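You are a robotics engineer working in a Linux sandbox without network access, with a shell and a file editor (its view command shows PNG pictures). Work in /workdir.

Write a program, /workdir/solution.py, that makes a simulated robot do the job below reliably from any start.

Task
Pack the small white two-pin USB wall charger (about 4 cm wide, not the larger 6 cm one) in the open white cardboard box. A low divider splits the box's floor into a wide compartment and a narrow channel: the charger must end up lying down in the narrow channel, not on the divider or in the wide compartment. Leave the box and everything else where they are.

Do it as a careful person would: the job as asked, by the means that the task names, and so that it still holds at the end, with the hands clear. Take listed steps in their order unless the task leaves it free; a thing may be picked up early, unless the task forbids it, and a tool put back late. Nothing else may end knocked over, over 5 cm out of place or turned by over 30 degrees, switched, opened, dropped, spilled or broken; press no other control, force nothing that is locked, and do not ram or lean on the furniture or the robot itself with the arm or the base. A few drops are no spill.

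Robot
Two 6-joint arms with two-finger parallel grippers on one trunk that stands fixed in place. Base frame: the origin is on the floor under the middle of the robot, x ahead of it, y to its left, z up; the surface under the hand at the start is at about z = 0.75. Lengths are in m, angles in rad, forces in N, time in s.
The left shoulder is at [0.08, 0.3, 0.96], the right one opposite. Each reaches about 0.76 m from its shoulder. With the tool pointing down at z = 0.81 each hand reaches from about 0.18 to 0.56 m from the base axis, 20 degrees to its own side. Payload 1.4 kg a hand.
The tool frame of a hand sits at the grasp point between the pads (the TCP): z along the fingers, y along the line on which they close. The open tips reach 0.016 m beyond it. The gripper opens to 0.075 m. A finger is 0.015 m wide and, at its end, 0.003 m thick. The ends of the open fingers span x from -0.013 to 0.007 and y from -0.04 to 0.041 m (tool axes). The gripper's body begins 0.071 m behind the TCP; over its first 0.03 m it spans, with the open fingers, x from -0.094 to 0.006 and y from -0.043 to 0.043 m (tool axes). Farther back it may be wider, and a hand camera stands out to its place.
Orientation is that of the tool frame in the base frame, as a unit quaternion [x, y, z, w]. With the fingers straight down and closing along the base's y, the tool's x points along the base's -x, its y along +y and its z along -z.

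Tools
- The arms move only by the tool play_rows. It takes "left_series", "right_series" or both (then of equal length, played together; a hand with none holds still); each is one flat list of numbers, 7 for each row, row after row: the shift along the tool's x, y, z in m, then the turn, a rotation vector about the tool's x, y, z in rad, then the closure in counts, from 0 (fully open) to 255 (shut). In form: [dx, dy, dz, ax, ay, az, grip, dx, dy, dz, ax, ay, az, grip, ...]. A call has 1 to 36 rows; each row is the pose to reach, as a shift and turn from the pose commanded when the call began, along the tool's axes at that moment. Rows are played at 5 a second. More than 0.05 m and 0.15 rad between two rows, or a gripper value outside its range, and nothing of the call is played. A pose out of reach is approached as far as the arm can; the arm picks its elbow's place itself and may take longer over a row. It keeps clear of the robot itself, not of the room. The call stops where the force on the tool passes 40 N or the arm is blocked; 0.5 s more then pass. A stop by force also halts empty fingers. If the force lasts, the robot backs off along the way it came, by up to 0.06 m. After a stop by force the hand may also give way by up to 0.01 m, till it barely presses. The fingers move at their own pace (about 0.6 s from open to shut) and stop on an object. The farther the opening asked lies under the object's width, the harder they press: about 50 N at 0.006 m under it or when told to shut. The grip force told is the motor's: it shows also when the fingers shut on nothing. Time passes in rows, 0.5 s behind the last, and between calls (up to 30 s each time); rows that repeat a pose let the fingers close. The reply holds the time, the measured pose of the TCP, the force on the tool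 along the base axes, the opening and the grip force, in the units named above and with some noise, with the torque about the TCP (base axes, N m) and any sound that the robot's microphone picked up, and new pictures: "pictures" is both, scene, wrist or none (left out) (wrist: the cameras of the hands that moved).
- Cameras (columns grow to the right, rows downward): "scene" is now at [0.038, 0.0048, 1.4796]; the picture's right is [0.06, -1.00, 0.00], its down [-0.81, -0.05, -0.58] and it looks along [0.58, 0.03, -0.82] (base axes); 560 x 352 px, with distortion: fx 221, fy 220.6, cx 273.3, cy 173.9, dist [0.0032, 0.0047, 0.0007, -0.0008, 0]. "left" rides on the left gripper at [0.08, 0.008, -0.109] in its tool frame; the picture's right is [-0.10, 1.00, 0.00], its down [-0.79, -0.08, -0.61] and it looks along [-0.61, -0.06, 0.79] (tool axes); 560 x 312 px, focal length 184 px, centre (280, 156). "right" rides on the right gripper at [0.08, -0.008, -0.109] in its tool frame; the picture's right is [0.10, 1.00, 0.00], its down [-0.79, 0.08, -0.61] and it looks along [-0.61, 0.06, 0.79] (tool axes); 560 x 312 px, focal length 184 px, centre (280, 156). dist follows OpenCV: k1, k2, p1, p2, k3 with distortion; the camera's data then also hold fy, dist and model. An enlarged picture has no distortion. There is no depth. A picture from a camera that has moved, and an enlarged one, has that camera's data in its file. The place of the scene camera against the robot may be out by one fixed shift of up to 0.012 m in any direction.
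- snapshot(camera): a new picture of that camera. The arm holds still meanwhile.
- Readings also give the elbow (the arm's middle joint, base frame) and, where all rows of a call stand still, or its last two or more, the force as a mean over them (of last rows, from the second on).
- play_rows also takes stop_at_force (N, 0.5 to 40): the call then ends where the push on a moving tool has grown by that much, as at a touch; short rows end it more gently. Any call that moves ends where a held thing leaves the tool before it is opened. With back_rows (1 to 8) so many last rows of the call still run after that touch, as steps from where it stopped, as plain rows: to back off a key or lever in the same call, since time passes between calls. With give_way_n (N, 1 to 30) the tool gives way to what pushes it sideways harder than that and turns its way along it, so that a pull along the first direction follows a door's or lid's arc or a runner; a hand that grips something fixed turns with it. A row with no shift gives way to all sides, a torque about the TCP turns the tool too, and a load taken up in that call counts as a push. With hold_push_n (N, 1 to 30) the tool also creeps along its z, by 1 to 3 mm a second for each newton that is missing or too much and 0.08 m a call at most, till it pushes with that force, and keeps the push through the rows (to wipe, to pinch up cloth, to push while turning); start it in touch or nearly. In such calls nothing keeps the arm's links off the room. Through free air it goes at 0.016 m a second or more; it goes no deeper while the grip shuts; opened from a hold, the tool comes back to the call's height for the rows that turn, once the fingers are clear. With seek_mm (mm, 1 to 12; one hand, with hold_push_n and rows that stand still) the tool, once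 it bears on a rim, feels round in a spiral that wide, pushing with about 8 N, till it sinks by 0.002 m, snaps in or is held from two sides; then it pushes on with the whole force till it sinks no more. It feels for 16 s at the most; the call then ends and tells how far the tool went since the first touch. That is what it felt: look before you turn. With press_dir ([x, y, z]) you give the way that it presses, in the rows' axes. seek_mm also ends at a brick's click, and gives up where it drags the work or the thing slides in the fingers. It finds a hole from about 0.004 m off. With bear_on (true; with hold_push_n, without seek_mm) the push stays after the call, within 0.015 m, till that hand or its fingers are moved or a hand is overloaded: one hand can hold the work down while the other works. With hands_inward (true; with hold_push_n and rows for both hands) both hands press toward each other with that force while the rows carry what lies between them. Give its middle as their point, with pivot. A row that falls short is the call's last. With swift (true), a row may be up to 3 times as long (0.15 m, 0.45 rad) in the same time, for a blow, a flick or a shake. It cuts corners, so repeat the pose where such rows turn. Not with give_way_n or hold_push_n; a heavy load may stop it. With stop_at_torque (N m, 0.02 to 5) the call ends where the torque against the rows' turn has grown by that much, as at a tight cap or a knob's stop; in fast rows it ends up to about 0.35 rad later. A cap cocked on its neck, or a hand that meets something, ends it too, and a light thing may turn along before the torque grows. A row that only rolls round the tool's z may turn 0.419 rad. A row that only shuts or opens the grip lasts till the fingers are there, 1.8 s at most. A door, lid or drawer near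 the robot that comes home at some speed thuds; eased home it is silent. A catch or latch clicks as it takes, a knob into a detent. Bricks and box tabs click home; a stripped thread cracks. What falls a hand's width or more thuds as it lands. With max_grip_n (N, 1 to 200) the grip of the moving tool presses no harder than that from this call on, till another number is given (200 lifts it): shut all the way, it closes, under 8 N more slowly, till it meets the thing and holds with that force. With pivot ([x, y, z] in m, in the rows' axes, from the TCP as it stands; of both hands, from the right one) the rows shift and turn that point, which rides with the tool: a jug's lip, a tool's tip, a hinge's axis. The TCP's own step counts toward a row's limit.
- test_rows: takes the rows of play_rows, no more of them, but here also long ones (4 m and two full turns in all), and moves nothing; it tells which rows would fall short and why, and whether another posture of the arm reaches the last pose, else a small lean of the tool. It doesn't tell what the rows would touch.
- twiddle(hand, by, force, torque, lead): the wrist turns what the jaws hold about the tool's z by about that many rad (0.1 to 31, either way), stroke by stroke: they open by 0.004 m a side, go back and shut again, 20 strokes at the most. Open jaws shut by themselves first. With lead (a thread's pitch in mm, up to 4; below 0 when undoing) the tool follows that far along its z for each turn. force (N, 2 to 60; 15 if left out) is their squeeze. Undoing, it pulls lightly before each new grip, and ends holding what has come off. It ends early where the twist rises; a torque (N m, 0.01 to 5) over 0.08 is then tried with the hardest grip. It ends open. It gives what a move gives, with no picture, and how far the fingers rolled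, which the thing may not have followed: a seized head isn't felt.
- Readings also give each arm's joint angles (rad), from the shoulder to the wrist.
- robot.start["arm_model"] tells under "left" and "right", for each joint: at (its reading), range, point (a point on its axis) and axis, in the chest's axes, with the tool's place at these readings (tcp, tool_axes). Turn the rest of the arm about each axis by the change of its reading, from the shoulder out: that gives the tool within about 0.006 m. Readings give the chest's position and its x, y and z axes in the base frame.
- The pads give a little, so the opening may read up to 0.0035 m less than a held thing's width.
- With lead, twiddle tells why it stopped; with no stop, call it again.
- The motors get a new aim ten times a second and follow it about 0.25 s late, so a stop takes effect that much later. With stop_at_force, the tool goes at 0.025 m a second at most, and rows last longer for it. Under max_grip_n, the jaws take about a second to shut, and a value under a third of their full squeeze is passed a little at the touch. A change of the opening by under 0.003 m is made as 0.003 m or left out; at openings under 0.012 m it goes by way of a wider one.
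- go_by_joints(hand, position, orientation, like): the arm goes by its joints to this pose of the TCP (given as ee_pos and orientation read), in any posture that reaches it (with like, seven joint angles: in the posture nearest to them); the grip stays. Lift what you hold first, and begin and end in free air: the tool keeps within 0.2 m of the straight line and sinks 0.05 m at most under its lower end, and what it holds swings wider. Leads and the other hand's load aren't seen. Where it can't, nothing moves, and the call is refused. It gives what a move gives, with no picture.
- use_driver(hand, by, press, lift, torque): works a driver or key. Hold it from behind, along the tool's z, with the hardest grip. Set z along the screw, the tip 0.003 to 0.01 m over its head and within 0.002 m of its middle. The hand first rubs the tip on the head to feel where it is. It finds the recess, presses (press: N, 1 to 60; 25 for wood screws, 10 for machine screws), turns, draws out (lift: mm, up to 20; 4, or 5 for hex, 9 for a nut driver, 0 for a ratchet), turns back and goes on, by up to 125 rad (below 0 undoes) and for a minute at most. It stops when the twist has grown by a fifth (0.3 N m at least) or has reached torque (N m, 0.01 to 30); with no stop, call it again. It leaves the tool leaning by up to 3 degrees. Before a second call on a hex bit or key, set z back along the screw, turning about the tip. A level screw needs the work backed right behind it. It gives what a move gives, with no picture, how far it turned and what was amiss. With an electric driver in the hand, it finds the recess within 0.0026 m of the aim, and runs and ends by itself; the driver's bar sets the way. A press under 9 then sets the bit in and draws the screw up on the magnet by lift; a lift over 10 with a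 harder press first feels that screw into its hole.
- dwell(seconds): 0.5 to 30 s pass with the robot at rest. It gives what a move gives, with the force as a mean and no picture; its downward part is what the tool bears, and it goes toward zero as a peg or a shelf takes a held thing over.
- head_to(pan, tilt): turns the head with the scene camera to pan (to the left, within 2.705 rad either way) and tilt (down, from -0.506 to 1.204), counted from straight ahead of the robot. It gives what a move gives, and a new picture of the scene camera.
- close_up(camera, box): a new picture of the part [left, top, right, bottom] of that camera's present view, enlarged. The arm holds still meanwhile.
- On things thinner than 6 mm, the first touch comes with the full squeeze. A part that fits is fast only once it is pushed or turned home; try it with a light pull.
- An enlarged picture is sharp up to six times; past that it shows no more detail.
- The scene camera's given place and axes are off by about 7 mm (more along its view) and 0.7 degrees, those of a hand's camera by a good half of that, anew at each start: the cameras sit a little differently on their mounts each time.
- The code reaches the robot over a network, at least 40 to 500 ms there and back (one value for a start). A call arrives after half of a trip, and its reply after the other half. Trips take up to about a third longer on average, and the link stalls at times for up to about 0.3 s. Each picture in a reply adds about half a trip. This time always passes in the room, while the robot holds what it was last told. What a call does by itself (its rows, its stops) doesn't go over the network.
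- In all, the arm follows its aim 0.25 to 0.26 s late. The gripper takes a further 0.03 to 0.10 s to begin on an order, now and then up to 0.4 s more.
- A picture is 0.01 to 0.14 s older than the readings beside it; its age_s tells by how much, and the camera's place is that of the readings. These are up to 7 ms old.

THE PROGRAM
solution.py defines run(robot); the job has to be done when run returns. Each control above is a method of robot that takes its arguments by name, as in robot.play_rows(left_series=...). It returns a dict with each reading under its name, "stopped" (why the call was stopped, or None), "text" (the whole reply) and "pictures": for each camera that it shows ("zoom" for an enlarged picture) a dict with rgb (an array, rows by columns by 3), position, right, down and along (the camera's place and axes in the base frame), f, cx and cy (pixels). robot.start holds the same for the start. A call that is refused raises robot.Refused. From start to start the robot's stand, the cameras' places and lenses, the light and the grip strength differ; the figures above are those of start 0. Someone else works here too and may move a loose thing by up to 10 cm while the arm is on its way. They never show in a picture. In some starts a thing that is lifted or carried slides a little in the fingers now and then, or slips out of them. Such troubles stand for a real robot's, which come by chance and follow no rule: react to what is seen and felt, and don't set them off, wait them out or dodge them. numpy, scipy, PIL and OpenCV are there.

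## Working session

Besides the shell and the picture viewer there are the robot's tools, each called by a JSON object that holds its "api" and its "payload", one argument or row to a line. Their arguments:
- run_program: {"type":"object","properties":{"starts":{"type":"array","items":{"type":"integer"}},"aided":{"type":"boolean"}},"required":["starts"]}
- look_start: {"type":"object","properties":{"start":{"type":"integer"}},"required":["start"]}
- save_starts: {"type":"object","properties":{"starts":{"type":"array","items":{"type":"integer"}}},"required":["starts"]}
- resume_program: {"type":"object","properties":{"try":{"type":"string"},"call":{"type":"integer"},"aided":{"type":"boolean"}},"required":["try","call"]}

Start 0 reads:
time_s: 0.0
left_ee_pos: [0.3961, 0.3025, 0.8871]
left_orientation: [0.0, 1.0, 0.003, -0.001]
left_contact_force: [0.1, -0.1, 0.3]
left_ft_torque: [0.01, 0.0, 0.01]
left_width: 0.075
left_finger_force: 0.0
left_joint angles: [-0.003, 0.463, 0.0, 1.625, 1.056, 1.576, -0.003]
left_elbow: [0.198, 0.301, 1.1958]
right_ee_pos: [0.3989, -0.3008, 0.886]
right_orientation: [0.001, 1.0, 0.003, 0.005]
right_contact_force: [-0.5, 0.6, 0.7]
right_ft_torque: [0.0, 0.01, 0.04]
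right_width: 0.075
right_finger_force: 0.0
right_joint angles: [-0.005, 0.464, 0.0, 1.627, 1.042, 1.564, -0.003]
right_elbow: [0.198, -0.301, 1.1961]
chest position: [-0.0001, -0.0, 0.9601]
chest axes: [[1.0, 0.0, 0.0], [0.0, 1.0, 0.0], [0.0, 0.0, 1.0]]
head pan, tilt: [0.058, 0.955]
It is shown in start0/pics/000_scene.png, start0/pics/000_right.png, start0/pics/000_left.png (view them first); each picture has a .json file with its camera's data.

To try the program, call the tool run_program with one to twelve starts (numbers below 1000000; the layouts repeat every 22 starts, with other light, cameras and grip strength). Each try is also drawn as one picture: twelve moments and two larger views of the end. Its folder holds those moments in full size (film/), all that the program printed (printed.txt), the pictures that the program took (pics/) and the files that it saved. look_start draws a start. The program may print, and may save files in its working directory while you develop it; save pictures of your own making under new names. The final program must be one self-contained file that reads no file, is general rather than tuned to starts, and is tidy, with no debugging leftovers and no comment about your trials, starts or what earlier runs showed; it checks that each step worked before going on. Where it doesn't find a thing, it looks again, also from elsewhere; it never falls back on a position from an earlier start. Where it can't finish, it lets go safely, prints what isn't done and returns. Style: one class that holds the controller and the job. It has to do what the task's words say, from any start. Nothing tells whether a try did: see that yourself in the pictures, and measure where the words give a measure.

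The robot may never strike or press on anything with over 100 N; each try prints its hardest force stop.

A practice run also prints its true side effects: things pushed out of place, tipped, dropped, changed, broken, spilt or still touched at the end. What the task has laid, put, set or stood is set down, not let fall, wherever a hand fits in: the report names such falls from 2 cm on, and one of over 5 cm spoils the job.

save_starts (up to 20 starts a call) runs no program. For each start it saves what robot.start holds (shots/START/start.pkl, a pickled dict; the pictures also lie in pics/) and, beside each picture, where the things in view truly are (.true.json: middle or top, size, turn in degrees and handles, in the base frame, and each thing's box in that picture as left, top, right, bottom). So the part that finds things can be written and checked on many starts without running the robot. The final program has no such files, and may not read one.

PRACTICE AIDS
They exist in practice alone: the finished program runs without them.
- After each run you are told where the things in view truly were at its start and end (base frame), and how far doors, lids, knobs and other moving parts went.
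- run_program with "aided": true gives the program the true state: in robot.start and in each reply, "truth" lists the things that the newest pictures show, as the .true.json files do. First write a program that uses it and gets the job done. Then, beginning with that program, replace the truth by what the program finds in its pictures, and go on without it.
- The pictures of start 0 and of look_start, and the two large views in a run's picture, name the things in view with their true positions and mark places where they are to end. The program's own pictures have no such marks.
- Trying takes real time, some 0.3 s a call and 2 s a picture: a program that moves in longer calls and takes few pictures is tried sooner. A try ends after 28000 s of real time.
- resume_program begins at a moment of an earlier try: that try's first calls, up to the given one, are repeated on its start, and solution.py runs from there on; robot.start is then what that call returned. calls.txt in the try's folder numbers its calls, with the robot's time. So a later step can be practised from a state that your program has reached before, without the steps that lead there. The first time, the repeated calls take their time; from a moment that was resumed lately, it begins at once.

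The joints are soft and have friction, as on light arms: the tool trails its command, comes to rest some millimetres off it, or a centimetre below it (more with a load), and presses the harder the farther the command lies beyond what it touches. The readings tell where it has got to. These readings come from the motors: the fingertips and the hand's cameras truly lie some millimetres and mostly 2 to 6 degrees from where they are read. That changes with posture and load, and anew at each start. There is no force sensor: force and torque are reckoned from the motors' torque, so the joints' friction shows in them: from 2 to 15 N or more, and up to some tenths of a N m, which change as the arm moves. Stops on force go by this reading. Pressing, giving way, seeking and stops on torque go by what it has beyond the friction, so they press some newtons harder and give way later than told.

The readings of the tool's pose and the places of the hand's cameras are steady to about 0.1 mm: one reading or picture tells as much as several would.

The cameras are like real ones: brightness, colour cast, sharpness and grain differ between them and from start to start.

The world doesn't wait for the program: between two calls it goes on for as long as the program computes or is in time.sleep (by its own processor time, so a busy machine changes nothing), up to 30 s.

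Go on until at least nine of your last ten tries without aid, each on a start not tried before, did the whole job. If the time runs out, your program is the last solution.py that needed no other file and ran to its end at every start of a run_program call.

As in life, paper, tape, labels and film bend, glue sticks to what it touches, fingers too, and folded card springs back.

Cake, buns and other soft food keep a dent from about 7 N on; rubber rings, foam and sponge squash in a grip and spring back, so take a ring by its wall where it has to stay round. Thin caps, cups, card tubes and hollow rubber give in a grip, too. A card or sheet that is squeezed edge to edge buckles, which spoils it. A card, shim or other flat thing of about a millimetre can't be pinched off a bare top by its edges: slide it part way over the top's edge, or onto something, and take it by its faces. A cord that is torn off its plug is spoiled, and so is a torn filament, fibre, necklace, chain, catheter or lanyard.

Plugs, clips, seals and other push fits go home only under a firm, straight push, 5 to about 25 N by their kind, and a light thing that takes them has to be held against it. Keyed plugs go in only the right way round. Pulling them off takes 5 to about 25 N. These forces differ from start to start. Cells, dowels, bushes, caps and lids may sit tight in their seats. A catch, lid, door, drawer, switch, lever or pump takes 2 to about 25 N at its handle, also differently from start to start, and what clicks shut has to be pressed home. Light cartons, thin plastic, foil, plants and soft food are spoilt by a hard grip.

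```bash
cd /workdir && ls -laR . | head -50 && cat start0/pics/*.json && nproc && free -g && python3 -c "import cv2, scipy, numpy; print(cv2.__version__, scipy.__version__, numpy.__version__)"
```

```text
.:
total 16
drwxr-xr-x  4 agent agent 4096 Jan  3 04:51 .
drwxr-xr-x 22 root  root  4096 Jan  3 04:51 ..
drwxr-xr-x  2 agent agent 4096 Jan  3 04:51 pics
drwxr-xr-x  3 agent agent 4096 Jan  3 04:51 start0

./pics:
total 8
drwxr-xr-x 2 agent agent 4096 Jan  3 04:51 .
drwxr-xr-x 4 agent agent 4096 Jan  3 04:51 ..

./start0:
total 12
drwxr-xr-x 3 agent agent 4096 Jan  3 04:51 .
drwxr-xr-x 4 agent agent 4096 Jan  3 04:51 ..
drwxr-xr-x 2 agent agent 4096 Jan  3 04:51 pics

./start0/pics:
total 684
drwxr-xr-x 2 agent agent   4096 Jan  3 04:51 .
drwxr-xr-x 3 agent agent   4096 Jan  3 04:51 ..
-rw-r--r-- 1 agent agent    199 Jan  1  1970 000_left.json
-rw-r--r-- 1 agent agent 231621 Jan  1  1970 000_left.png
-rw-r--r-- 1 agent agent    198 Jan  1  1970 000_right.json
-rw-r--r-- 1 agent agent 217108 Jan  1  1970 000_right.png
-rw-r--r-- 1 agent agent    275 Jan  1  1970 000_scene.json
-rw-r--r-- 1 agent agent 224698 Jan  1  1970 000_scene.png
{"position": [0.3166, 0.3103, 0.9969], "right": [0.0958, 0.9954, 0.0056], "down": [0.7885, -0.0793, 0.6099], "along": [0.6075, -0.0539, -0.7925], "f": 184.2, "cx": 280.0, "cy": 156.0, "age_s": 0.091}{"position": [0.3184, -0.3101, 0.9936], "right": [-0.0972, 0.9953, 0.0064], "down": [0.781, 0.0723, 0.6203], "along": [0.6169, 0.0654, -0.7844], "f": 184.2, "cx": 280.0, "cy": 156.0, "age_s": 0.094}{"position": [0.038, 0.0048, 1.4796], "right": [0.0568, -0.9984, 0.0], "down": [-0.8145, -0.0463, -0.5782], "along": [0.5773, 0.0328, -0.8159], "f": 221.0, "cx": 273.3, "cy": 173.9, "fy": 220.6, "dist": [0.0032, 0.0047, 0.0007, -0.0008, 0], "model":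 "radial", "age_s": 0.092}2
               total        used        free      shared  buff/cache   available
Mem:               3           0           3           0           0           3
Swap:              0           0           0
4.12.0 1.16.1 2.3.5
```

View /workdir/start0/pics/000_scene.png

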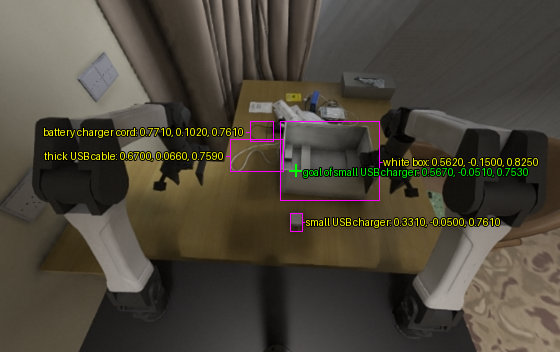

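View /workdir/start0/pics/000_right.png

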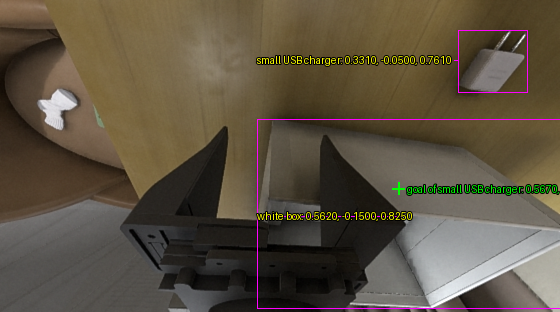

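View /workdir/start0/pics/000_left.png

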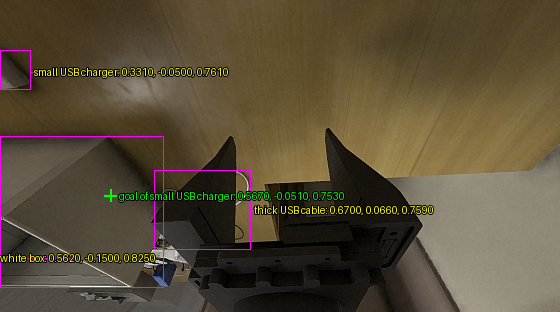

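{"api": "save_starts", "payload": {
  "starts": [0,1,2,3,4,5,6,7,8,9,10,11,12,13,14,15,16,17,18,19]
}}

```text
shots/0: start.pkl, pics/000_scene.true.json, pics/000_right.true.json, pics/000_left.true.json
shots/1: start.pkl, pics/000_scene.true.json, pics/000_right.true.json, pics/000_left.true.json
shots/2: start.pkl, pics/000_scene.true.json, pics/000_right.true.json, pics/000_left.true.json
shots/3: start.pkl, pics/000_scene.true.json, pics/000_right.true.json, pics/000_left.true.json
shots/4: start.pkl, pics/000_scene.true.json, pics/000_right.true.json, pics/000_left.true.json
shots/5: start.pkl, pics/000_scene.true.json, pics/000_right.true.json, pics/000_left.true.json
shots/6: start.pkl, pics/000_scene.true.json, pics/000_right.true.json, pics/000_left.true.json
shots/7: start.pkl, pics/000_scene.true.json, pics/000_right.true.json, pics/000_left.true.json
shots/8: start.pkl, pics/000_scene.true.json, pics/000_right.true.json, pics/000_left.true.json
shots/9: start.pkl, pics/000_scene.true.json, pics/000_right.true.json, pics/000_left.true.json
shots/10: start.pkl, pics/000_scene.true.json, pics/000_right.true.json, pics/000_left.true.json
shots/11: start.pkl, pics/000_scene.true.json, pics/000_right.true.json, pics/000_left.true.json
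shots/12: start.pkl, pics/000_scene.true.json, pics/000_right.true.json, pics/000_left.true.json
shots/13: start.pkl, pics/000_scene.true.json, pics/000_right.true.json, pics/000_left.true.json
shots/14: start.pkl, pics/000_scene.true.json, pics/000_right.true.json, pics/000_left.true.json
shots/15: start.pkl, pics/000_scene.true.json, pics/000_right.true.json, pics/000_left.true.json
shots/16: start.pkl, pics/000_scene.true.json, pics/000_right.true.json, pics/000_left.true.json
shots/17: start.pkl, pics/000_scene.true.json, pics/000_right.true.json, pics/000_left.true.json
shots/18: start.pkl, pics/000_scene.true.json, pics/000_right.true.json, pics/000_left.true.json
shots/19: start.pkl, pics/000_scene.true.json, pics/000_right.true.json, pics/000_left.true.json
```

```bash
cd /workdir && ls shots/0 shots/0/pics && cat shots/0/pics/000_scene.true.json && echo && cat shots/0/pics/000_right.true.json && python3 -c "
import pickle
s=pickle.load(open('shots/0/start.pkl','rb'))
for k,v in s.items():
    if k=='pictures':
        for c,p in v.items():
            print(c,{a:(b if a!='rgb' else b.shape) for a,b in p.items()})
    else: print(k,v)
"
```

```text
shots/0:
pics
start.pkl

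shots/0/pics:
000_left.json
000_left.png
000_left.true.json
000_right.json
000_right.png
000_right.true.json
000_scene.json
000_scene.png
000_scene.true.json
{"time_s": 0.0, "things": [{"name": "small USB charger", "centre": [0.331, -0.05, 0.761], "size": [0.038, 0.023, 0.061], "yaw": -90.0, "tilt": 90, "foot_top_z": [0.75, 0.773], "box": [290, 213, 302, 231]}, {"name": "narrow box compartment", "top": [0.567, -0.051, 0.753], "size": [0.035, 0.222], "yaw": -93.0}, {"name": "white box", "centre": [0.562, -0.15, 0.825], "size": [0.314, 0.234, 0.15], "yaw": -93.0, "tilt": 0, "foot_top_z": [0.75, 0.9], "box": [280, 121, 379, 200]}, {"name": "thick USB cable", "centre": [0.67, 0.066, 0.759], "corners": [[0.791, -0.045, 0.78], [0.588, 0.218, 0.752], [0.543, 0.19, 0.752], [0.72, -0.108, 0.753]], "top_z": 0.789, "box": [230, 139, 283, 171]}, {"name": "battery charger cord", "centre": [0.771, 0.102, 0.761], "corners": [[0.815, 0.144, 0.751], [0.749, 0.155, 0.751], [0.717, 0.092, 0.752], [0.781, 0.055, 0.796]], "top_z": 0.798, "box": [250, 121, 273, 141]}]}
{"time_s": 0.0, "things": [{"name": "small USB charger", "centre": [0.331, -0.05, 0.761], "size": [0.038, 0.023, 0.061], "yaw": -90.0, "tilt": 90, "foot_top_z": [0.75, 0.773], "box": [458, 30, 527, 92]}, {"name": "narrow box compartment", "top": [0.567, -0.051, 0.753], "size": [0.035, 0.222], "yaw": -93.0}, {"name": "white box", "centre": [0.562, -0.15, 0.825], "size": [0.314, 0.234, 0.15], "yaw": -93.0, "tilt": 0, "foot_top_z": [0.75, 0.9], "box": [257, 119, 560, 308]}, {"name": "thick USB cable", "centre": [0.67, 0.066, 0.759], "corners": [[0.791, -0.045, 0.78], [0.588, 0.218, 0.752], [0.543, 0.19, 0.752], [0.72, -0.108, 0.753]], "top_z": 0.789}, {"name": "battery charger cord", "centre": [0.771, 0.102, 0.761], "corners": [[0.815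, 0.144, 0.751], [0.749, 0.155, 0.751], [0.717, 0.092, 0.752], [0.781, 0.055, 0.796]], "top_z": 0.798}]}stopped None
text time_s: 0.0
left_ee_pos: [0.3961, 0.3025, 0.8871]
left_orientation: [0.0, 1.0, 0.003, -0.001]
left_contact_force: [0.1, -0.1, 0.3]
left_ft_torque: [0.01, 0.0, 0.01]
left_width: 0.075
left_finger_force: 0.0
left_joint angles: [-0.003, 0.463, 0.0, 1.625, 1.056, 1.576, -0.003]
left_elbow: [0.198, 0.301, 1.1958]
right_ee_pos: [0.3989, -0.3008, 0.886]
right_orientation: [0.001, 1.0, 0.003, 0.005]
right_contact_force: [-0.5, 0.6, 0.7]
right_ft_torque: [0.0, 0.01, 0.04]
right_width: 0.075
right_finger_force: 0.0
right_joint angles: [-0.005, 0.464, 0.0, 1.627, 1.042, 1.564, -0.003]
right_elbow: [0.198, -0.301, 1.1961]
chest position: [-0.0001, -0.0, 0.9601]
chest axes: [[1.0, 0.0, 0.0], [0.0, 1.0, 0.0], [0.0, 0.0, 1.0]]
head pan, tilt: [0.058, 0.955]
time_s 0.0
left_ee_pos [0.3961, 0.3025, 0.8871]
left_orientation [0.0, 1.0, 0.003, -0.001]
left_contact_force [0.1, -0.1, 0.3]
left_ft_torque [0.01, 0.0, 0.01]
left_width 0.075
left_finger_force 0.0
left_joint angles [-0.003, 0.463, 0.0, 1.625, 1.056, 1.576, -0.003]
left_elbow [0.198, 0.301, 1.1958]
right_ee_pos [0.3989, -0.3008, 0.886]
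right_orientation [0.001, 1.0, 0.003, 0.005]
right_contact_force [-0.5, 0.6, 0.7]
right_ft_torque [0.0, 0.01, 0.04]
right_width 0.075
right_finger_force 0.0
right_joint angles [-0.005, 0.464, 0.0, 1.627, 1.042, 1.564, -0.003]
right_elbow [0.198, -0.301, 1.1961]
chest position [-0.0001, -0.0, 0.9601]
chest axes [[1.0, 0.0, 0.0], [0.0, 1.0, 0.0], [0.0, 0.0, 1.0]]
head pan, tilt [0.058, 0.955]
scene {'position': array([0.038 , 0.0048, 1.4796]), 'right': array([ 0.0568, -0.9984,  0.    ]), 'down': array([-0.8145, -0.0463, -0.5782]), 'along': array([ 0.5773,  0.0328, -0.8159]), 'f': 221.0, 'cx': 273.3, 'cy': 173.9, 'fy': 220.6, 'dist': array([ 0.0032,  0.0047,  0.0007, -0.0008,  0.    ]), 'model': 'radial', 'age_s': 0.092, 'rgb': (352, 560, 3)}
right {'position': array([ 0.3184, -0.3101,  0.9936]), 'right': array([-0.0972,  0.9953,  0.0064]), 'down': array([0.781 , 0.0723, 0.6203]), 'along': array([ 0.6169,  0.0654, -0.7844]), 'f': 184.2, 'cx': 280.0, 'cy': 156.0, 'age_s': 0.094, 'rgb': (312, 560, 3)}
left {'position': array([0.3166, 0.3103, 0.9969]), 'right': array([0.0958, 0.9954, 0.0056]), 'down': array([ 0.7885, -0.0793,  0.6099]), 'along': array([ 0.6075, -0.0539, -0.7925]), 'f': 184.2, 'cx': 280.0, 'cy': 156.0, 'age_s': 0.091, 'rgb': (312, 560, 3)}
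arm_model {'left': {'at': [-0.00419, 0.46321, 0.0, 1.6249, 1.05523, 1.57638, -0.00401], 'range': [[-2.58309, 3.01942], [-1.53589, 2.05949], [0.0, 0.0], [0.03491, 3.05433], [-1.53589, 1.53589], [0.03491, 3.10669], [-2.05949, 2.05949]], 'point': [[0.06, 0.3, -0.0409], [0.08, 0.3001, 0.0], [0.08, 0.3001, 0.0], [0.198, 0.3006, 0.2362], [0.4406, 0.3016, 0.1672], [0.48, 0.3018, 0.0931], [0.4404, 0.3018, 0.0579]], 'axis': [[0.0, 0.0, -1.0], [-0.0043, 1.0, 0.0], [0.0, 0.0, 0.0], [-0.0043, 1.0, 0.0], [-0.0043, 1.0, 0.0], [1.0, 0.0043, -0.0018], [0.0018, -0.0055, 1.0]], 'slides': [False, False, False, False, False, False, False], 'tcp': [0.3962, 0.3025, -0.073], 'tool_axes': [[-1.0, -0.0003, 0.0018], [-0.0003, 1.0, 0.0055], [-0.0018, 0.0055, -1.0]]}, 'right': {'at': [-0.00559, 0.46356, 0.0, 1.62647, 1.04179, 1.56347, -0.00384], 'range': [[-2.58309, 3.01942], [-1.53589, 2.05949], [0.0, 0.0], [0.03491, 3.05433], [-1.53589, 1.53589], [0.03491, 3.10669], [-2.05949, 2.05949]], 'point': [[0.06, -0.3, -0.0409], [0.08, -0.3001, 0.0], [0.08, -0.3001, 0.0], [0.1981, -0.3007, 0.2361], [0.4405, -0.3021, 0.1666], [0.4807, -0.3024, 0.093], [0.4416, -0.3019, 0.0573]], 'axis': [[0.0, 0.0, 1.0], [0.0056, 1.0, 0.0], [0.0, 0.0, 0.0], [0.0056, 1.0, 0.0], [0.0056, 1.0, 0.0], [-0.9999, 0.0056, -0.0097], [0.0097, 0.0073, -0.9999]], 'slides': [False, False, False, False, False, False, False], 'tcp': [0.3989, -0.3008, -0.0741], 'tool_axes': [[-1.0, 0.0017, -0.0097], [0.0016, 1.0, 0.0073], [0.0097, 0.0073, -0.9999]]}}
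```

```bash
cd /workdir && python3 -c "
import cv2,numpy as np,pickle
for g in range(2):
    ims=[]
    for i in range(g*12,min(20,g*12+12)):
        s=pickle.load(open(f'shots/{i}/start.pkl','rb'))
        im=s['pictures']['scene']['rgb'][:,:,::-1].copy()
        cv2.putText(im,str(i),(5,20),0,0.7,(0,255,255),2)
        ims.append(im)
    while len(ims)%3: ims.append(ims[0]*0)
    cv2.imwrite(f'pics/sheet{g}.png',np.vstack([np.hstack(ims[k:k+3]) for k in range(0,len(ims),3)]))
"
```

```text
(no output)
```

View /workdir/pics/sheet0.png

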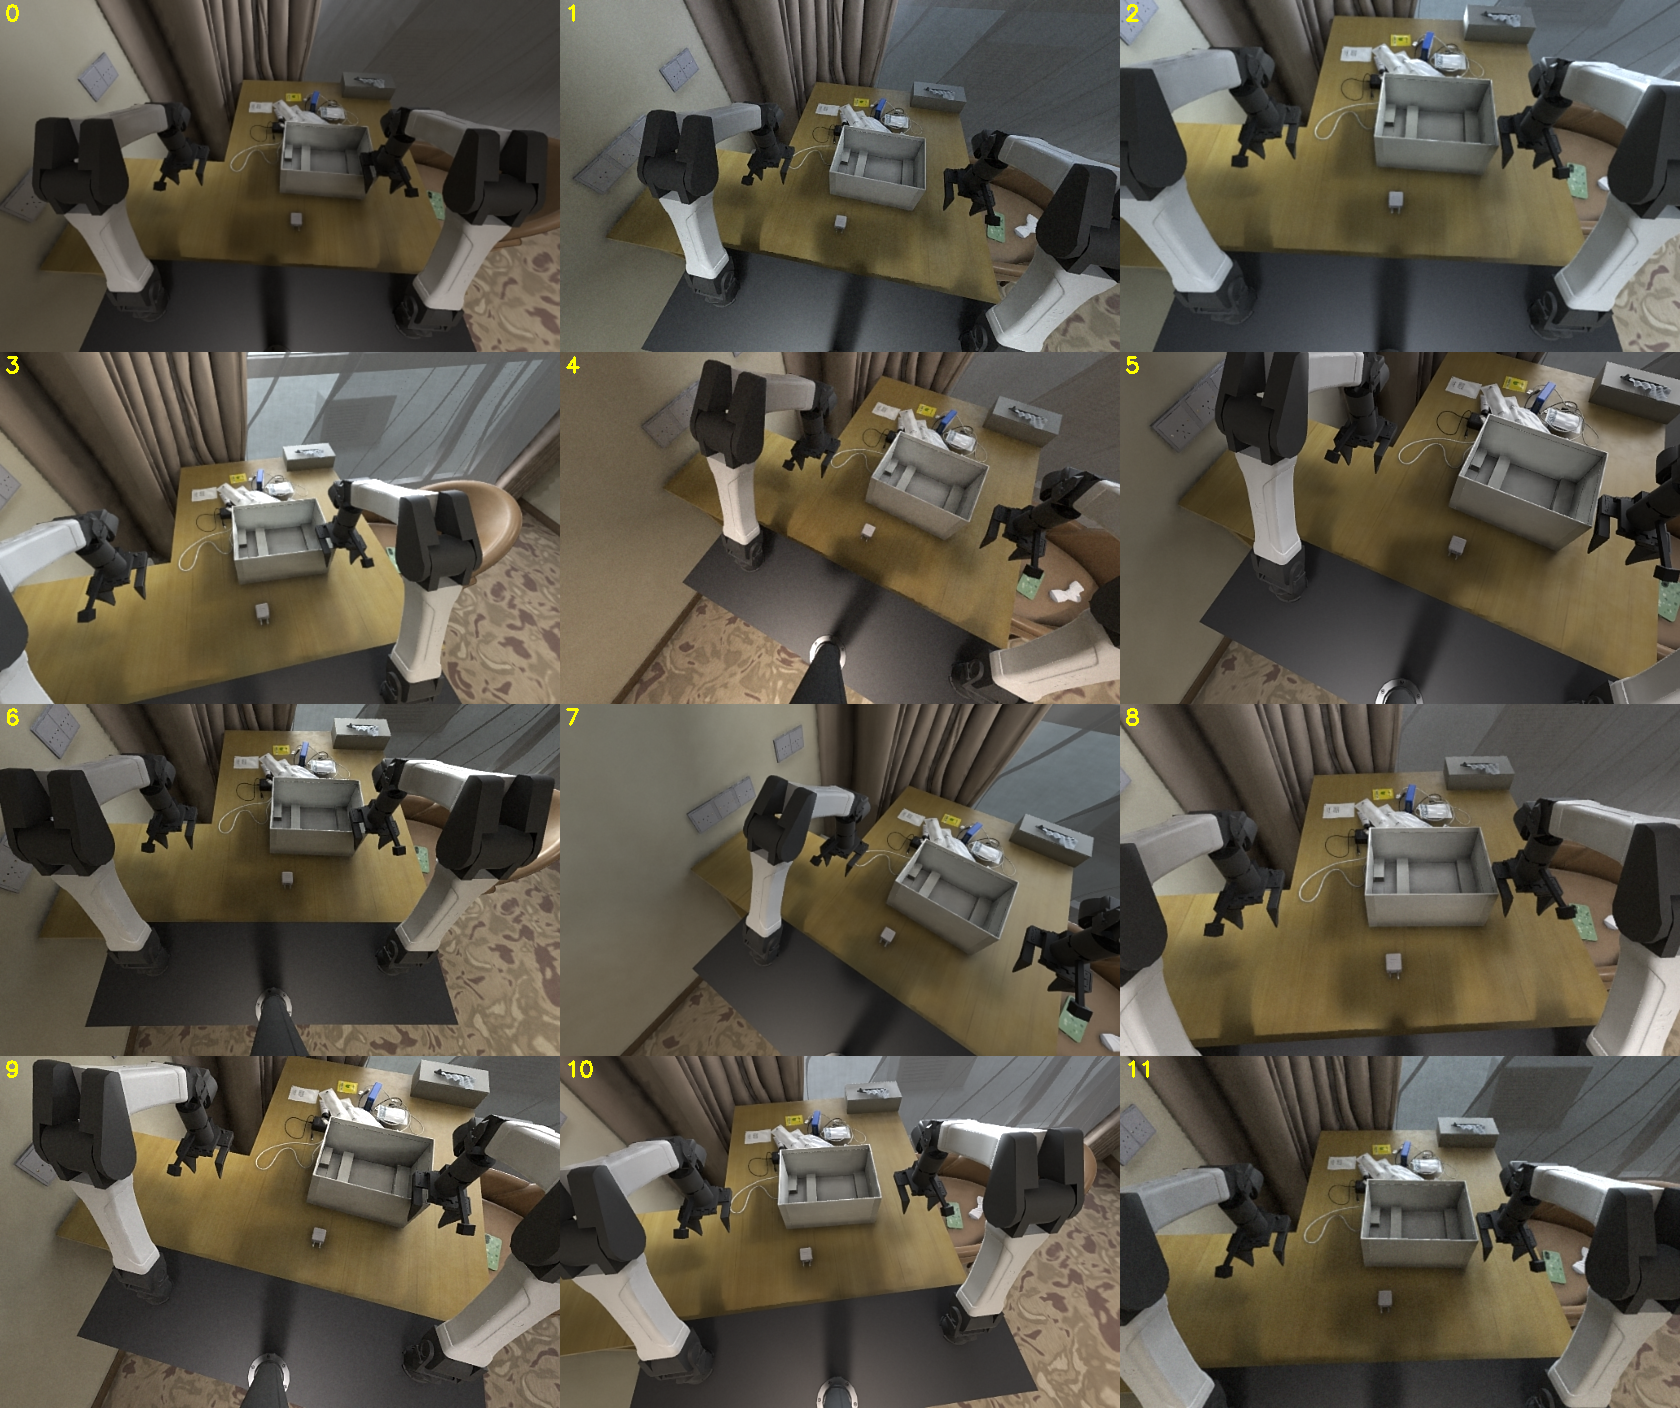

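View /workdir/pics/sheet1.png

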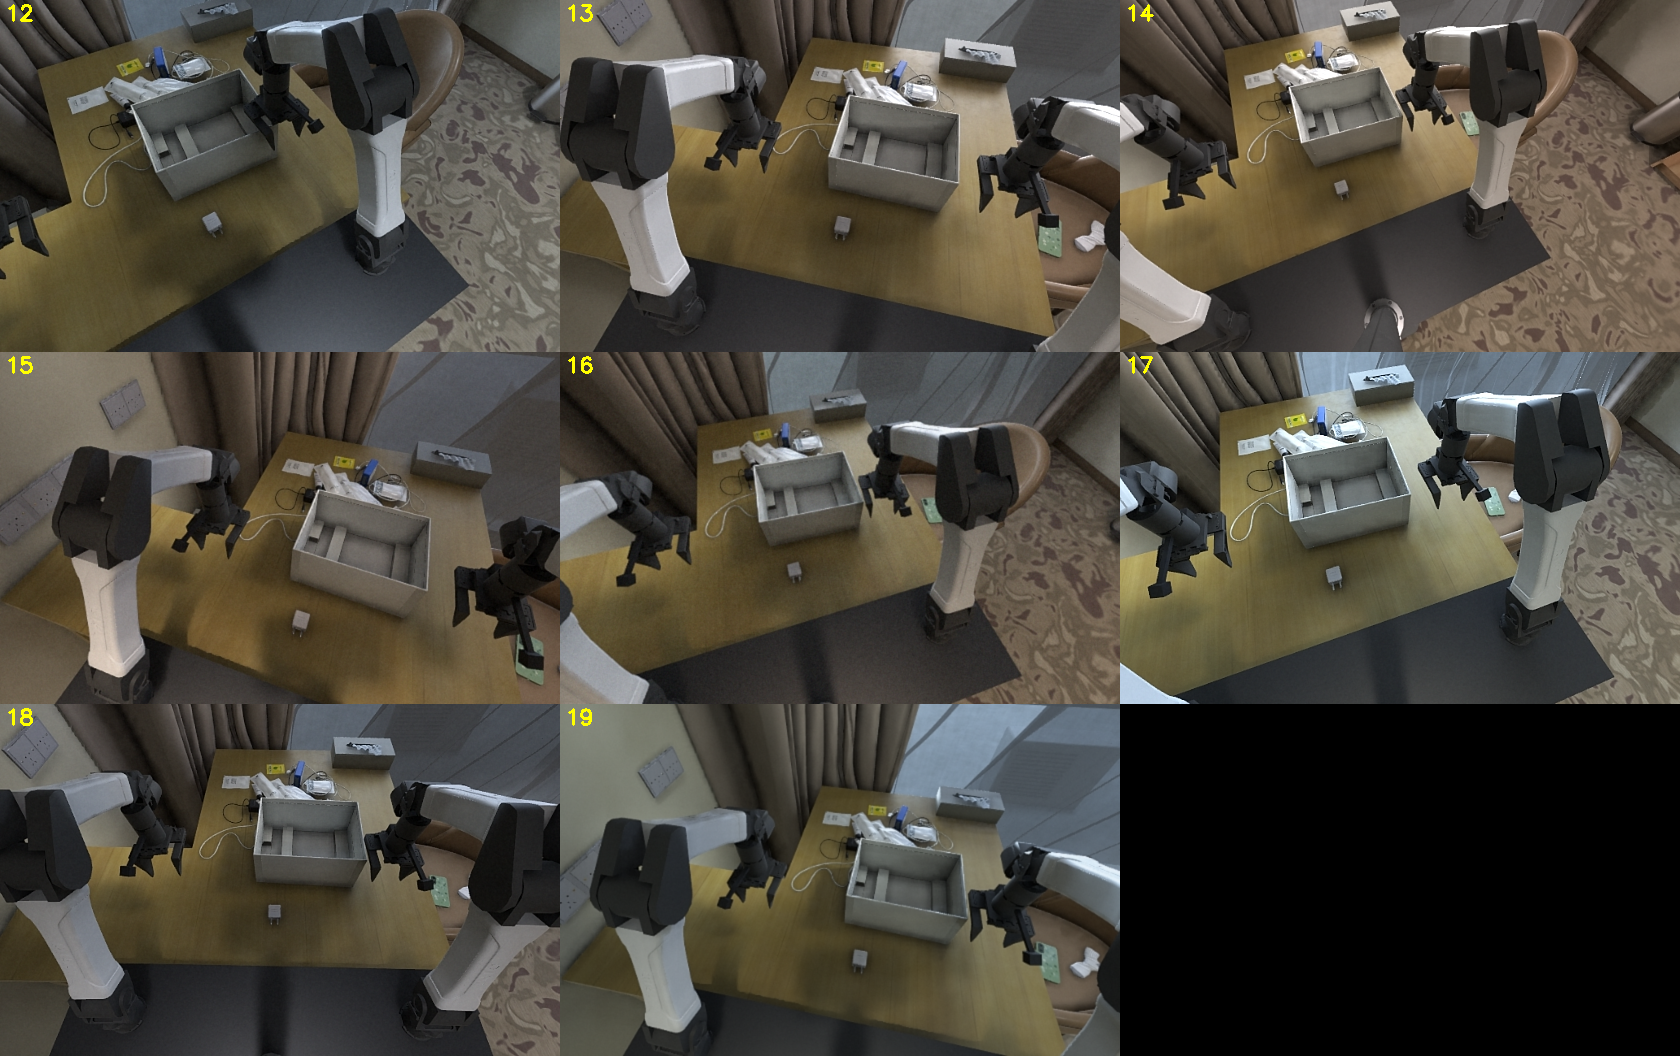

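{"api": "save_starts", "payload": {
  "starts": [20,21,22,23,24,25,26,27,28,29,30,31,32,33,34,35,36,37,38,39]
}}

```text
shots/20: start.pkl, pics/000_scene.true.json, pics/000_right.true.json, pics/000_left.true.json
shots/21: start.pkl, pics/000_scene.true.json, pics/000_right.true.json, pics/000_left.true.json
shots/22: start.pkl, pics/000_scene.true.json, pics/000_right.true.json, pics/000_left.true.json
shots/23: start.pkl, pics/000_scene.true.json, pics/000_right.true.json, pics/000_left.true.json
shots/24: start.pkl, pics/000_scene.true.json, pics/000_right.true.json, pics/000_left.true.json
shots/25: start.pkl, pics/000_scene.true.json, pics/000_right.true.json, pics/000_left.true.json
shots/26: start.pkl, pics/000_scene.true.json, pics/000_right.true.json, pics/000_left.true.json
shots/27: start.pkl, pics/000_scene.true.json, pics/000_right.true.json, pics/000_left.true.json
shots/28: start.pkl, pics/000_scene.true.json, pics/000_right.true.json, pics/000_left.true.json
shots/29: start.pkl, pics/000_scene.true.json, pics/000_right.true.json, pics/000_left.true.json
shots/30: start.pkl, pics/000_scene.true.json, pics/000_right.true.json, pics/000_left.true.json
shots/31: start.pkl, pics/000_scene.true.json, pics/000_right.true.json, pics/000_left.true.json
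shots/32: start.pkl, pics/000_scene.true.json, pics/000_right.true.json, pics/000_left.true.json
shots/33: start.pkl, pics/000_scene.true.json, pics/000_right.true.json, pics/000_left.true.json
shots/34: start.pkl, pics/000_scene.true.json, pics/000_right.true.json, pics/000_left.true.json
shots/35: start.pkl, pics/000_scene.true.json, pics/000_right.true.json, pics/000_left.true.json
shots/36: start.pkl, pics/000_scene.true.json, pics/000_right.true.json, pics/000_left.true.json
shots/37: start.pkl, pics/000_scene.true.json, pics/000_right.true.json, pics/000_left.true.json
shots/38: start.pkl, pics/000_scene.true.json, pics/000_right.true.json, pics/000_left.true.json
shots/39: start.pkl, pics/000_scene.true.json, pics/000_right.true.json, pics/000_left.true.json
```

```bash
cd /workdir && python3 -c "
import json,pickle,numpy as np
for i in range(40):
    t=json.load(open(f'shots/{i}/pics/000_scene.true.json'))['things']
    s=pickle.load(open(f'shots/{i}/start.pkl','rb'))
    d={x['name']:x for x in t}
    c=d['small USB charger'];b=d['white box'];n=d['narrow box compartment']
    a=np.radians(b['yaw']);R=np.array([[np.cos(a),-np.sin(a)],[np.sin(a),np.cos(a)]])
    print(i,c['centre'],c['yaw'],c['tilt'],c['size'],'|',b['centre'],b['yaw'],b['size'],'|',n['top'],n['size'],(R.T@(np.array(n['top'][:2])-b['centre'][:2])).round(3),(R.T@(np.array(c['centre'][:2])-b['centre'][:2])).round(3),s['pictures']['scene']['f'],s['pictures']['right']['f'],s['head pan, tilt'],s['right_ee_pos'], len(t))
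"; python3 -c "
import json,glob
names=set()
for f in glob.glob('/workdir/shots/*/pics/*.true.json'):
    for t in json.load(open(f))['things']: names.add(t['name'])
print(names)"
```

```text
0 [0.331, -0.05, 0.761] -90.0 90 [0.038, 0.023, 0.061] | [0.562, -0.15, 0.825] -93.0 [0.314, 0.234, 0.15] | [0.567, -0.051, 0.753] [0.035, 0.222] [-0.099 -0.   ] [-0.088 -0.236] 221.0 184.2 [0.058, 0.955] [0.3989, -0.3008, 0.886] 5
1 [0.331, 0.05, 0.761] -90.0 90 [0.038, 0.023, 0.061] | [0.562, -0.05, 0.825] -93.0 [0.314, 0.234, 0.15] | [0.567, 0.049, 0.753] [0.035, 0.222] [-0.099 -0.   ] [-0.088 -0.236] 215.3 184.2 [0.192, 0.941] [0.3966, -0.3013, 0.8842] 7
2 [0.331, 0.0, 0.761] -90.0 90 [0.038, 0.023, 0.061] | [0.562, -0.1, 0.825] -93.0 [0.314, 0.234, 0.15] | [0.567, -0.001, 0.753] [0.035, 0.222] [-0.099 -0.   ] [-0.088 -0.236] 275.7 184.2 [0.044, 1.066] [0.3968, -0.3029, 0.8845] 7
3 [0.331, -0.05, 0.761] -90.0 90 [0.038, 0.023, 0.061] | [0.562, -0.15, 0.825] -93.0 [0.314, 0.234, 0.15] | [0.567, -0.051, 0.753] [0.035, 0.222] [-0.099 -0.   ] [-0.088 -0.236] 236.5 184.2 [-0.183, 0.845] [0.3973, -0.3002, 0.8842] 5
4 [0.331, 0.05, 0.761] -90.0 90 [0.038, 0.023, 0.061] | [0.562, -0.05, 0.825] -93.0 [0.314, 0.234, 0.15] | [0.567, 0.049, 0.753] [0.035, 0.222] [-0.099 -0.   ] [-0.088 -0.236] 215.0 184.2 [0.49, 1.152] [0.3965, -0.2993, 0.8841] 6
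{'narrow box compartment', 'camera base', 'thick USB cable', 'small USB charger', 'battery charger cord', 'battery charger plug', 'cotton bud sachet', 'white box', 'thick USB cable USB-A plug', 'long USB cable USB-C plug', 'battery charger'}Traceback (most recent call last):
  File "<string>", line 7, in <module>
    c=d['small USB charger'];b=d['white box'];n=d['narrow box compartment']
                                                ~^^^^^^^^^^^^^^^^^^^^^^^^^^
KeyError: 'narrow box compartment'
```

```bash
cd /workdir && python3 -c "
import json,pickle,numpy as np,glob
seen={}
for i in range(40):
    d={}
    for f in glob.glob(f'shots/{i}/pics/*.true.json'):
        for x in json.load(open(f))['things']: d[x['name']]=x
    s=pickle.load(open(f'shots/{i}/start.pkl','rb'))
    c=d['small USB charger'];b=d['white box'];n=d.get('narrow box compartment',{})
    print(i,c['centre'],c['yaw'],c['tilt'],'|',b['centre'],b['yaw'],'|',n.get('top'),s['pictures']['scene']['f'],s['head pan, tilt'],s['pictures']['scene']['position'],s['right_ee_pos'])
    for k in d:
        if k not in seen: seen[k]=(i,d[k])
for k in seen: print(seen[k])
"
```

```text
0 [0.331, -0.05, 0.761] -90.0 90 | [0.562, -0.15, 0.825] -93.0 | [0.567, -0.051, 0.753] 221.0 [0.058, 0.955] [0.038  0.0048 1.4796] [0.3989, -0.3008, 0.886]
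1 [0.331, 0.05, 0.761] -90.0 90 | [0.562, -0.05, 0.825] -93.0 | [0.567, 0.049, 0.753] 215.3 [0.192, 0.941] [0.0375 0.0162 1.4807] [0.3966, -0.3013, 0.8842]
2 [0.331, 0.0, 0.761] -90.0 90 | [0.562, -0.1, 0.825] -93.0 | [0.567, -0.001, 0.753] 275.7 [0.044, 1.066] [0.029  0.0033 1.4706] [0.3968, -0.3029, 0.8845]
3 [0.331, -0.05, 0.761] -90.0 90 | [0.562, -0.15, 0.825] -93.0 | [0.567, -0.051, 0.753] 236.5 [-0.183, 0.845] [ 0.0443 -0.0167  1.4892] [0.3973, -0.3002, 0.8842]
4 [0.331, 0.05, 0.761] -90.0 90 | [0.562, -0.05, 0.825] -93.0 | [0.567, 0.049, 0.753] 215.0 [0.49, 1.152] [0.0136 0.0319 1.4644] [0.3965, -0.2993, 0.8841]
5 [0.331, 0.0, 0.761] -90.0 90 | [0.562, -0.1, 0.825] -93.0 | None 285.6 [0.419, 1.107] [0.0194 0.0292 1.4676] [0.3983, -0.3028, 0.8859]
6 [0.331, -0.05, 0.761] -90.0 90 | [0.562, -0.15, 0.825] -93.0 | [0.567, -0.051, 0.753] 217.2 [-0.005, 1.134] [ 2.3200e-02 -3.0000e-04  1.4657e+00] [0.3971, -0.3, 0.8852]
7 [0.331, 0.05, 0.761] -90.0 90 | [0.562, -0.05, 0.825] -93.0 | [0.567, 0.049, 0.753] 225.1 [0.599, 0.97] [0.0225 0.0467 1.4782] [0.3944, -0.3006, 0.8855]
8 [0.331, 0.0, 0.761] -90.0 90 | [0.562, -0.1, 0.825] -93.0 | [0.567, -0.001, 0.753] 294.6 [-0.047, 0.904] [ 0.0417 -0.0042  1.4839] [0.3986, -0.3013, 0.886]
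9 [0.331, -0.05, 0.761] -90.0 90 | [0.562, -0.15, 0.825] -93.0 | None 246.8 [0.262, 1.155] [0.0189 0.0175 1.4642] [0.3988, -0.2998, 0.8856]
10 [0.331, 0.05, 0.761] -90.0 90 | [0.562, -0.05, 0.825] -93.0 | [0.567, 0.049, 0.753] 231.9 [-0.112, 1.068] [ 0.0286 -0.0084  1.4705] [0.3961, -0.303, 0.884]
11 [0.331, 0.0, 0.761] -90.0 90 | [0.562, -0.1, 0.825] -93.0 | [0.567, -0.001, 0.753] 259.8 [-0.026, 0.916] [ 0.0409 -0.0023  1.4828] [0.3964, -0.3027, 0.8849]
12 [0.331, -0.05, 0.761] -90.0 90 | [0.562, -0.15, 0.825] -93.0 | [0.567, -0.051, 0.753] 289.6 [-0.538, 1.026] [ 0.0214 -0.0401  1.4737] [0.3978, -0.2996, 0.8843]
13 [0.331, 0.05, 0.761] -90.0 90 | [0.562, -0.05, 0.825] -93.0 | [0.567, 0.049, 0.753] 284.4 [0.204, 0.99] [0.0337 0.0166 1.4766] [0.3978, -0.2976, 0.8842]
14 [0.331, 0.0, 0.761] -90.0 90 | [0.562, -0.1, 0.825] -93.0 | None 232.8 [-0.38, 1.1] [ 0.0211 -0.0269  1.4682] [0.3966, -0.3031, 0.8846]
15 [0.331, 0.05, 0.761] -90.0 90 | [0.562, -0.05, 0.825] -93.0 | [0.567, 0.049, 0.753] 284.4 [0.316, 0.876] [0.0393 0.0278 1.4864] [0.3942, -0.3029, 0.8851]
16 [0.331, 0.0, 0.761] -90.0 90 | [0.562, -0.1, 0.825] -93.0 | [0.567, -0.001, 0.753] 239.3 [-0.293, 1.009] [ 0.0304 -0.0231  1.475 ] [0.3968, -0.3014, 0.8849]
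17 [0.331, 0.05, 0.761] -90.0 90 | [0.562, -0.05, 0.825] -93.0 | [0.567, 0.049, 0.753] 267.2 [-0.318, 1.023] [ 0.0288 -0.0246  1.474 ] [0.397, -0.3003, 0.8845]
18 [0.331, 0.0, 0.761] -90.0 90 | [0.562, -0.1, 0.825] -93.0 | [0.567, -0.001, 0.753] 252.3 [0.021, 1.011] [0.0337 0.0017 1.475 ] [0.396, -0.3035, 0.8858]
19 [0.331, 0.0, 0.761] -90.0 90 | [0.562, -0.1, 0.825] -93.0 | [0.567, -0.001, 0.753] 260.4 [0.188, 0.909] [0.0398 0.0164 1.4834] [0.3969, -0.3025, 0.8856]
20 [0.331, 0.0, 0.761] -90.0 90 | [0.562, -0.1, 0.825] -93.0 | [0.567, -0.001, 0.753] 232.8 [-0.047, 1.037] [ 0.0316 -0.0037  1.473 ] [0.3985, -0.3009, 0.8857]
21 [0.331, 0.0, 0.761] -90.0 90 | [0.562, -0.1, 0.825] -93.0 | [0.567, -0.001, 0.753] 225.8 [-0.319, 0.894] [ 0.0381 -0.0278  1.4848] [0.3977, -0.3033, 0.8855]
22 [0.331, -0.05, 0.761] -90.0 90 | [0.562, -0.15, 0.825] -93.0 | [0.567, -0.051, 0.753] 253.6 [-0.459, 0.892] [ 0.0335 -0.0392  1.485 ] [0.3981, -0.302, 0.885]
23 [0.331, 0.05, 0.761] -90.0 90 | [0.562, -0.05, 0.825] -93.0 | [0.567, 0.049, 0.753] 235.9 [0.206, 0.958] [0.036  0.0172 1.4793] [0.3969, -0.302, 0.8842]
24 [0.331, 0.0, 0.761] -90.0 90 | [0.562, -0.1, 0.825] -93.0 | [0.567, -0.001, 0.753] 233.5 [0.012, 1.018] [3.3200e-02 9.0000e-04 1.4744e+00] [0.3973, -0.3031, 0.8854]
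25 [0.331, -0.05, 0.761] -90.0 90 | [0.562, -0.15, 0.825] -93.0 | [0.567, -0.051, 0.753] 233.8 [0.333, 1.044] [0.0269 0.0252 1.4724] [0.3978, -0.3009, 0.8856]
26 [0.331, 0.05, 0.761] -90.0 90 | [0.562, -0.05, 0.825] -93.0 | [0.567, 0.049, 0.753] 290.9 [0.375, 0.923] [0.0344 0.0317 1.4823] [0.3967, -0.2994, 0.884]
27 [0.331, 0.0, 0.761] -90.0 90 | [0.562, -0.1, 0.825] -93.0 | [0.567, -0.001, 0.753] 281.4 [-0.22, 1.0] [ 0.0326 -0.0175  1.4757] [0.3981, -0.3031, 0.886]
28 [0.331, -0.05, 0.761] -90.0 90 | [0.562, -0.15, 0.825] -93.0 | [0.567, -0.051, 0.753] 251.6 [-0.298, 0.916] [ 0.0371 -0.0256  1.4829] [0.3968, -0.3008, 0.8846]
29 [0.331, 0.05, 0.761] -90.0 90 | [0.562, -0.05, 0.825] -93.0 | [0.567, 0.049, 0.753] 218.5 [-0.356, 0.878] [ 0.038  -0.0312  1.4862] [0.3939, -0.2979, 0.8841]
30 [0.331, 0.0, 0.761] -90.0 90 | [0.562, -0.1, 0.825] -93.0 | [0.567, -0.001, 0.753] 230.7 [-0.119, 0.899] [ 0.0415 -0.0103  1.4843] [0.3982, -0.3029, 0.8851]
31 [0.331, -0.05, 0.761] -90.0 90 | [0.562, -0.15, 0.825] -93.0 | [0.567, -0.051, 0.753] 232.8 [-0.01, 0.99] [ 3.5300e-02 -8.0000e-04  1.4767e+00] [0.3982, -0.3025, 0.8848]
32 [0.331, 0.05, 0.761] -90.0 90 | [0.562, -0.05, 0.825] -93.0 | [0.567, 0.049, 0.753] 218.7 [-0.017, 0.988] [ 0.0355 -0.0015  1.4768] [0.3961, -0.3004, 0.8844]
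33 [0.331, 0.0, 0.761] -90.0 90 | [0.562, -0.1, 0.825] -93.0 | [0.567, -0.001, 0.753] 274.4 [0.457, 0.986] [0.0272 0.036  1.4769] [0.3961, -0.3029, 0.885]
34 [0.331, -0.05, 0.761] -90.0 90 | [0.562, -0.15, 0.825] -93.0 | [0.567, -0.051, 0.753] 216.0 [-0.628, 1.086] [ 0.0134 -0.0432  1.4692] [0.3979, -0.2998, 0.8853]
35 [0.331, 0.05, 0.761] -90.0 90 | [0.562, -0.05, 0.825] -93.0 | [0.567, 0.049, 0.753] 213.1 [-0.016, 0.901] [ 0.0421 -0.0015  1.4843] [0.3975, -0.3029, 0.8844]
36 [0.331, 0.0, 0.761] -90.0 90 | [0.562, -0.1, 0.825] -93.0 | [0.567, -0.001, 0.753] 244.9 [-0.094, 0.97] [ 0.0365 -0.0078  1.4782] [0.3972, -0.2968, 0.8853]
37 [0.331, 0.05, 0.761] -90.0 90 | [0.562, -0.05, 0.825] -93.0 | [0.567, 0.049, 0.753] 278.7 [0.534, 0.92] [0.0286 0.0441 1.4824] [0.3944, -0.3029, 0.885]
38 [0.331, 0.0, 0.761] -90.0 90 | [0.562, -0.1, 0.825] -93.0 | [0.567, -0.001, 0.753] 283.1 [-0.276, 0.929] [ 0.0368 -0.0234  1.4818] [0.3969, -0.3014, 0.8848]
39 [0.331, 0.05, 0.761] -90.0 90 | [0.562, -0.05, 0.825] -93.0 | [0.567, 0.049, 0.753] 279.5 [0.082, 1.094] [0.0265 0.006  1.4685] [0.3965, -0.3004, 0.8842]
(0, {'name': 'small USB charger', 'centre': [0.331, -0.05, 0.761], 'size': [0.038, 0.023, 0.061], 'yaw': -90.0, 'tilt': 90, 'foot_top_z': [0.75, 0.773], 'box': [0, 50, 30, 89]})
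(0, {'name': 'narrow box compartment', 'top': [0.567, -0.051, 0.753], 'size': [0.035, 0.222], 'yaw': -93.0})
(0, {'name': 'white box', 'centre': [0.562, -0.15, 0.825], 'size': [0.314, 0.234, 0.15], 'yaw': -93.0, 'tilt': 0, 'foot_top_z': [0.75, 0.9], 'box': [0, 136, 163, 287]})
(0, {'name': 'thick USB cable', 'centre': [0.67, 0.066, 0.759], 'corners': [[0.791, -0.045, 0.78], [0.588, 0.218, 0.752], [0.543, 0.19, 0.752], [0.72, -0.108, 0.753]], 'top_z': 0.789, 'box': [154, 170, 250, 249]})
(0, {'name': 'battery charger cord', 'centre': [0.771, 0.102, 0.761], 'corners': [[0.815, 0.144, 0.751], [0.749, 0.155, 0.751], [0.717, 0.092, 0.752], [0.781, 0.055, 0.796]], 'top_z': 0.798})
(1, {'name': 'cotton bud sachet', 'centre': [0.783, -0.181, 0.762], 'size': [0.058, 0.105, 0.007], 'yaw': -34.0, 'tilt': 11, 'foot_top_z': [0.749, 0.774]})
(1, {'name': 'battery charger', 'centre': [0.793, 0.119, 0.765], 'size': [0.05, 0.03, 0.1], 'yaw': 178.0, 'tilt': 90, 'foot_top_z': [0.75, 0.78], 'box': [238, 238, 246, 253]})
(2, {'name': 'battery charger plug', 'centre': [0.739, 0.099, 0.755], 'size': [0.011, 0.011, 0.028], 'yaw': 100.0, 'tilt': 90, 'foot_top_z': [0.75, 0.761]})
(6, {'name': 'camera base', 'centre': [0.734, -0.044, 0.76], 'size': [0.075, 0.068, 0.02], 'yaw': -128.0, 'tilt': 0, 'foot_top_z': [0.75, 0.77], 'box': [160, 242, 168, 251]})
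(13, {'name': 'long USB cable USB-C plug', 'centre': [0.734, -0.196, 0.755], 'size': [0.011, 0.006, 0.022], 'yaw': -153.0, 'tilt': 106, 'foot_top_z': [0.749, 0.762]})
(15, {'name': 'thick USB cable USB-A plug', 'centre': [0.786, 0.11, 0.784], 'size': [0.016, 0.008, 0.025], 'yaw': -44.0, 'tilt': 90, 'foot_top_z': [0.78, 0.788], 'box': [226, 256, 234, 262]})
```

{"api": "look_start", "payload": {
  "start": 2
}}

```text
time_s: 0.0
left_ee_pos: [0.3954, 0.2984, 0.8869]
left_orientation: [0.003, 1.0, -0.003, -0.004]
left_contact_force: [-0.2, -0.2, -0.1]
left_ft_torque: [-0.04, 0.02, 0.02]
left_width: 0.075
left_finger_force: 0.0
left_joint angles: [0.002, 0.464, 0.0, 1.623, 1.059, 1.564, -0.005]
left_elbow: [0.1979, 0.3, 1.1959]
right_ee_pos: [0.3968, -0.3029, 0.8845]
right_orientation: [0.0, 1.0, -0.003, 0.0]
right_contact_force: [-0.5, 0.0, 0.2]
right_ft_torque: [0.02, 0.02, 0.02]
right_width: 0.075
right_finger_force: 0.0
right_joint angles: [-0.005, 0.466, 0.0, 1.63, 1.045, 1.576, -0.005]
right_elbow: [0.1991, -0.3009, 1.1959]
chest position: [-0.0001, 0.0, 0.96]
chest axes: [[1.0, 0.0, 0.0], [0.0, 1.0, 0.0], [0.0, 0.0, 1.0]]
head pan, tilt: [0.044, 1.066]
pictures: runs/003_start2/pics/000_scene.png, runs/003_start2/pics/000_right.png, runs/003_start2/pics/000_left.png
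```

```bash
cd /workdir && python3 -c "
import cv2,numpy as np,pickle
s=pickle.load(open('shots/8/start.pkl','rb'))
im=s['pictures']['scene']['rgb'][:,:,::-1]
cv2.imwrite('pics/z.png',cv2.resize(im[60:300,180:420],None,fx=4,fy=4,interpolation=cv2.INTER_CUBIC))
"
```

```text
(no output)
```

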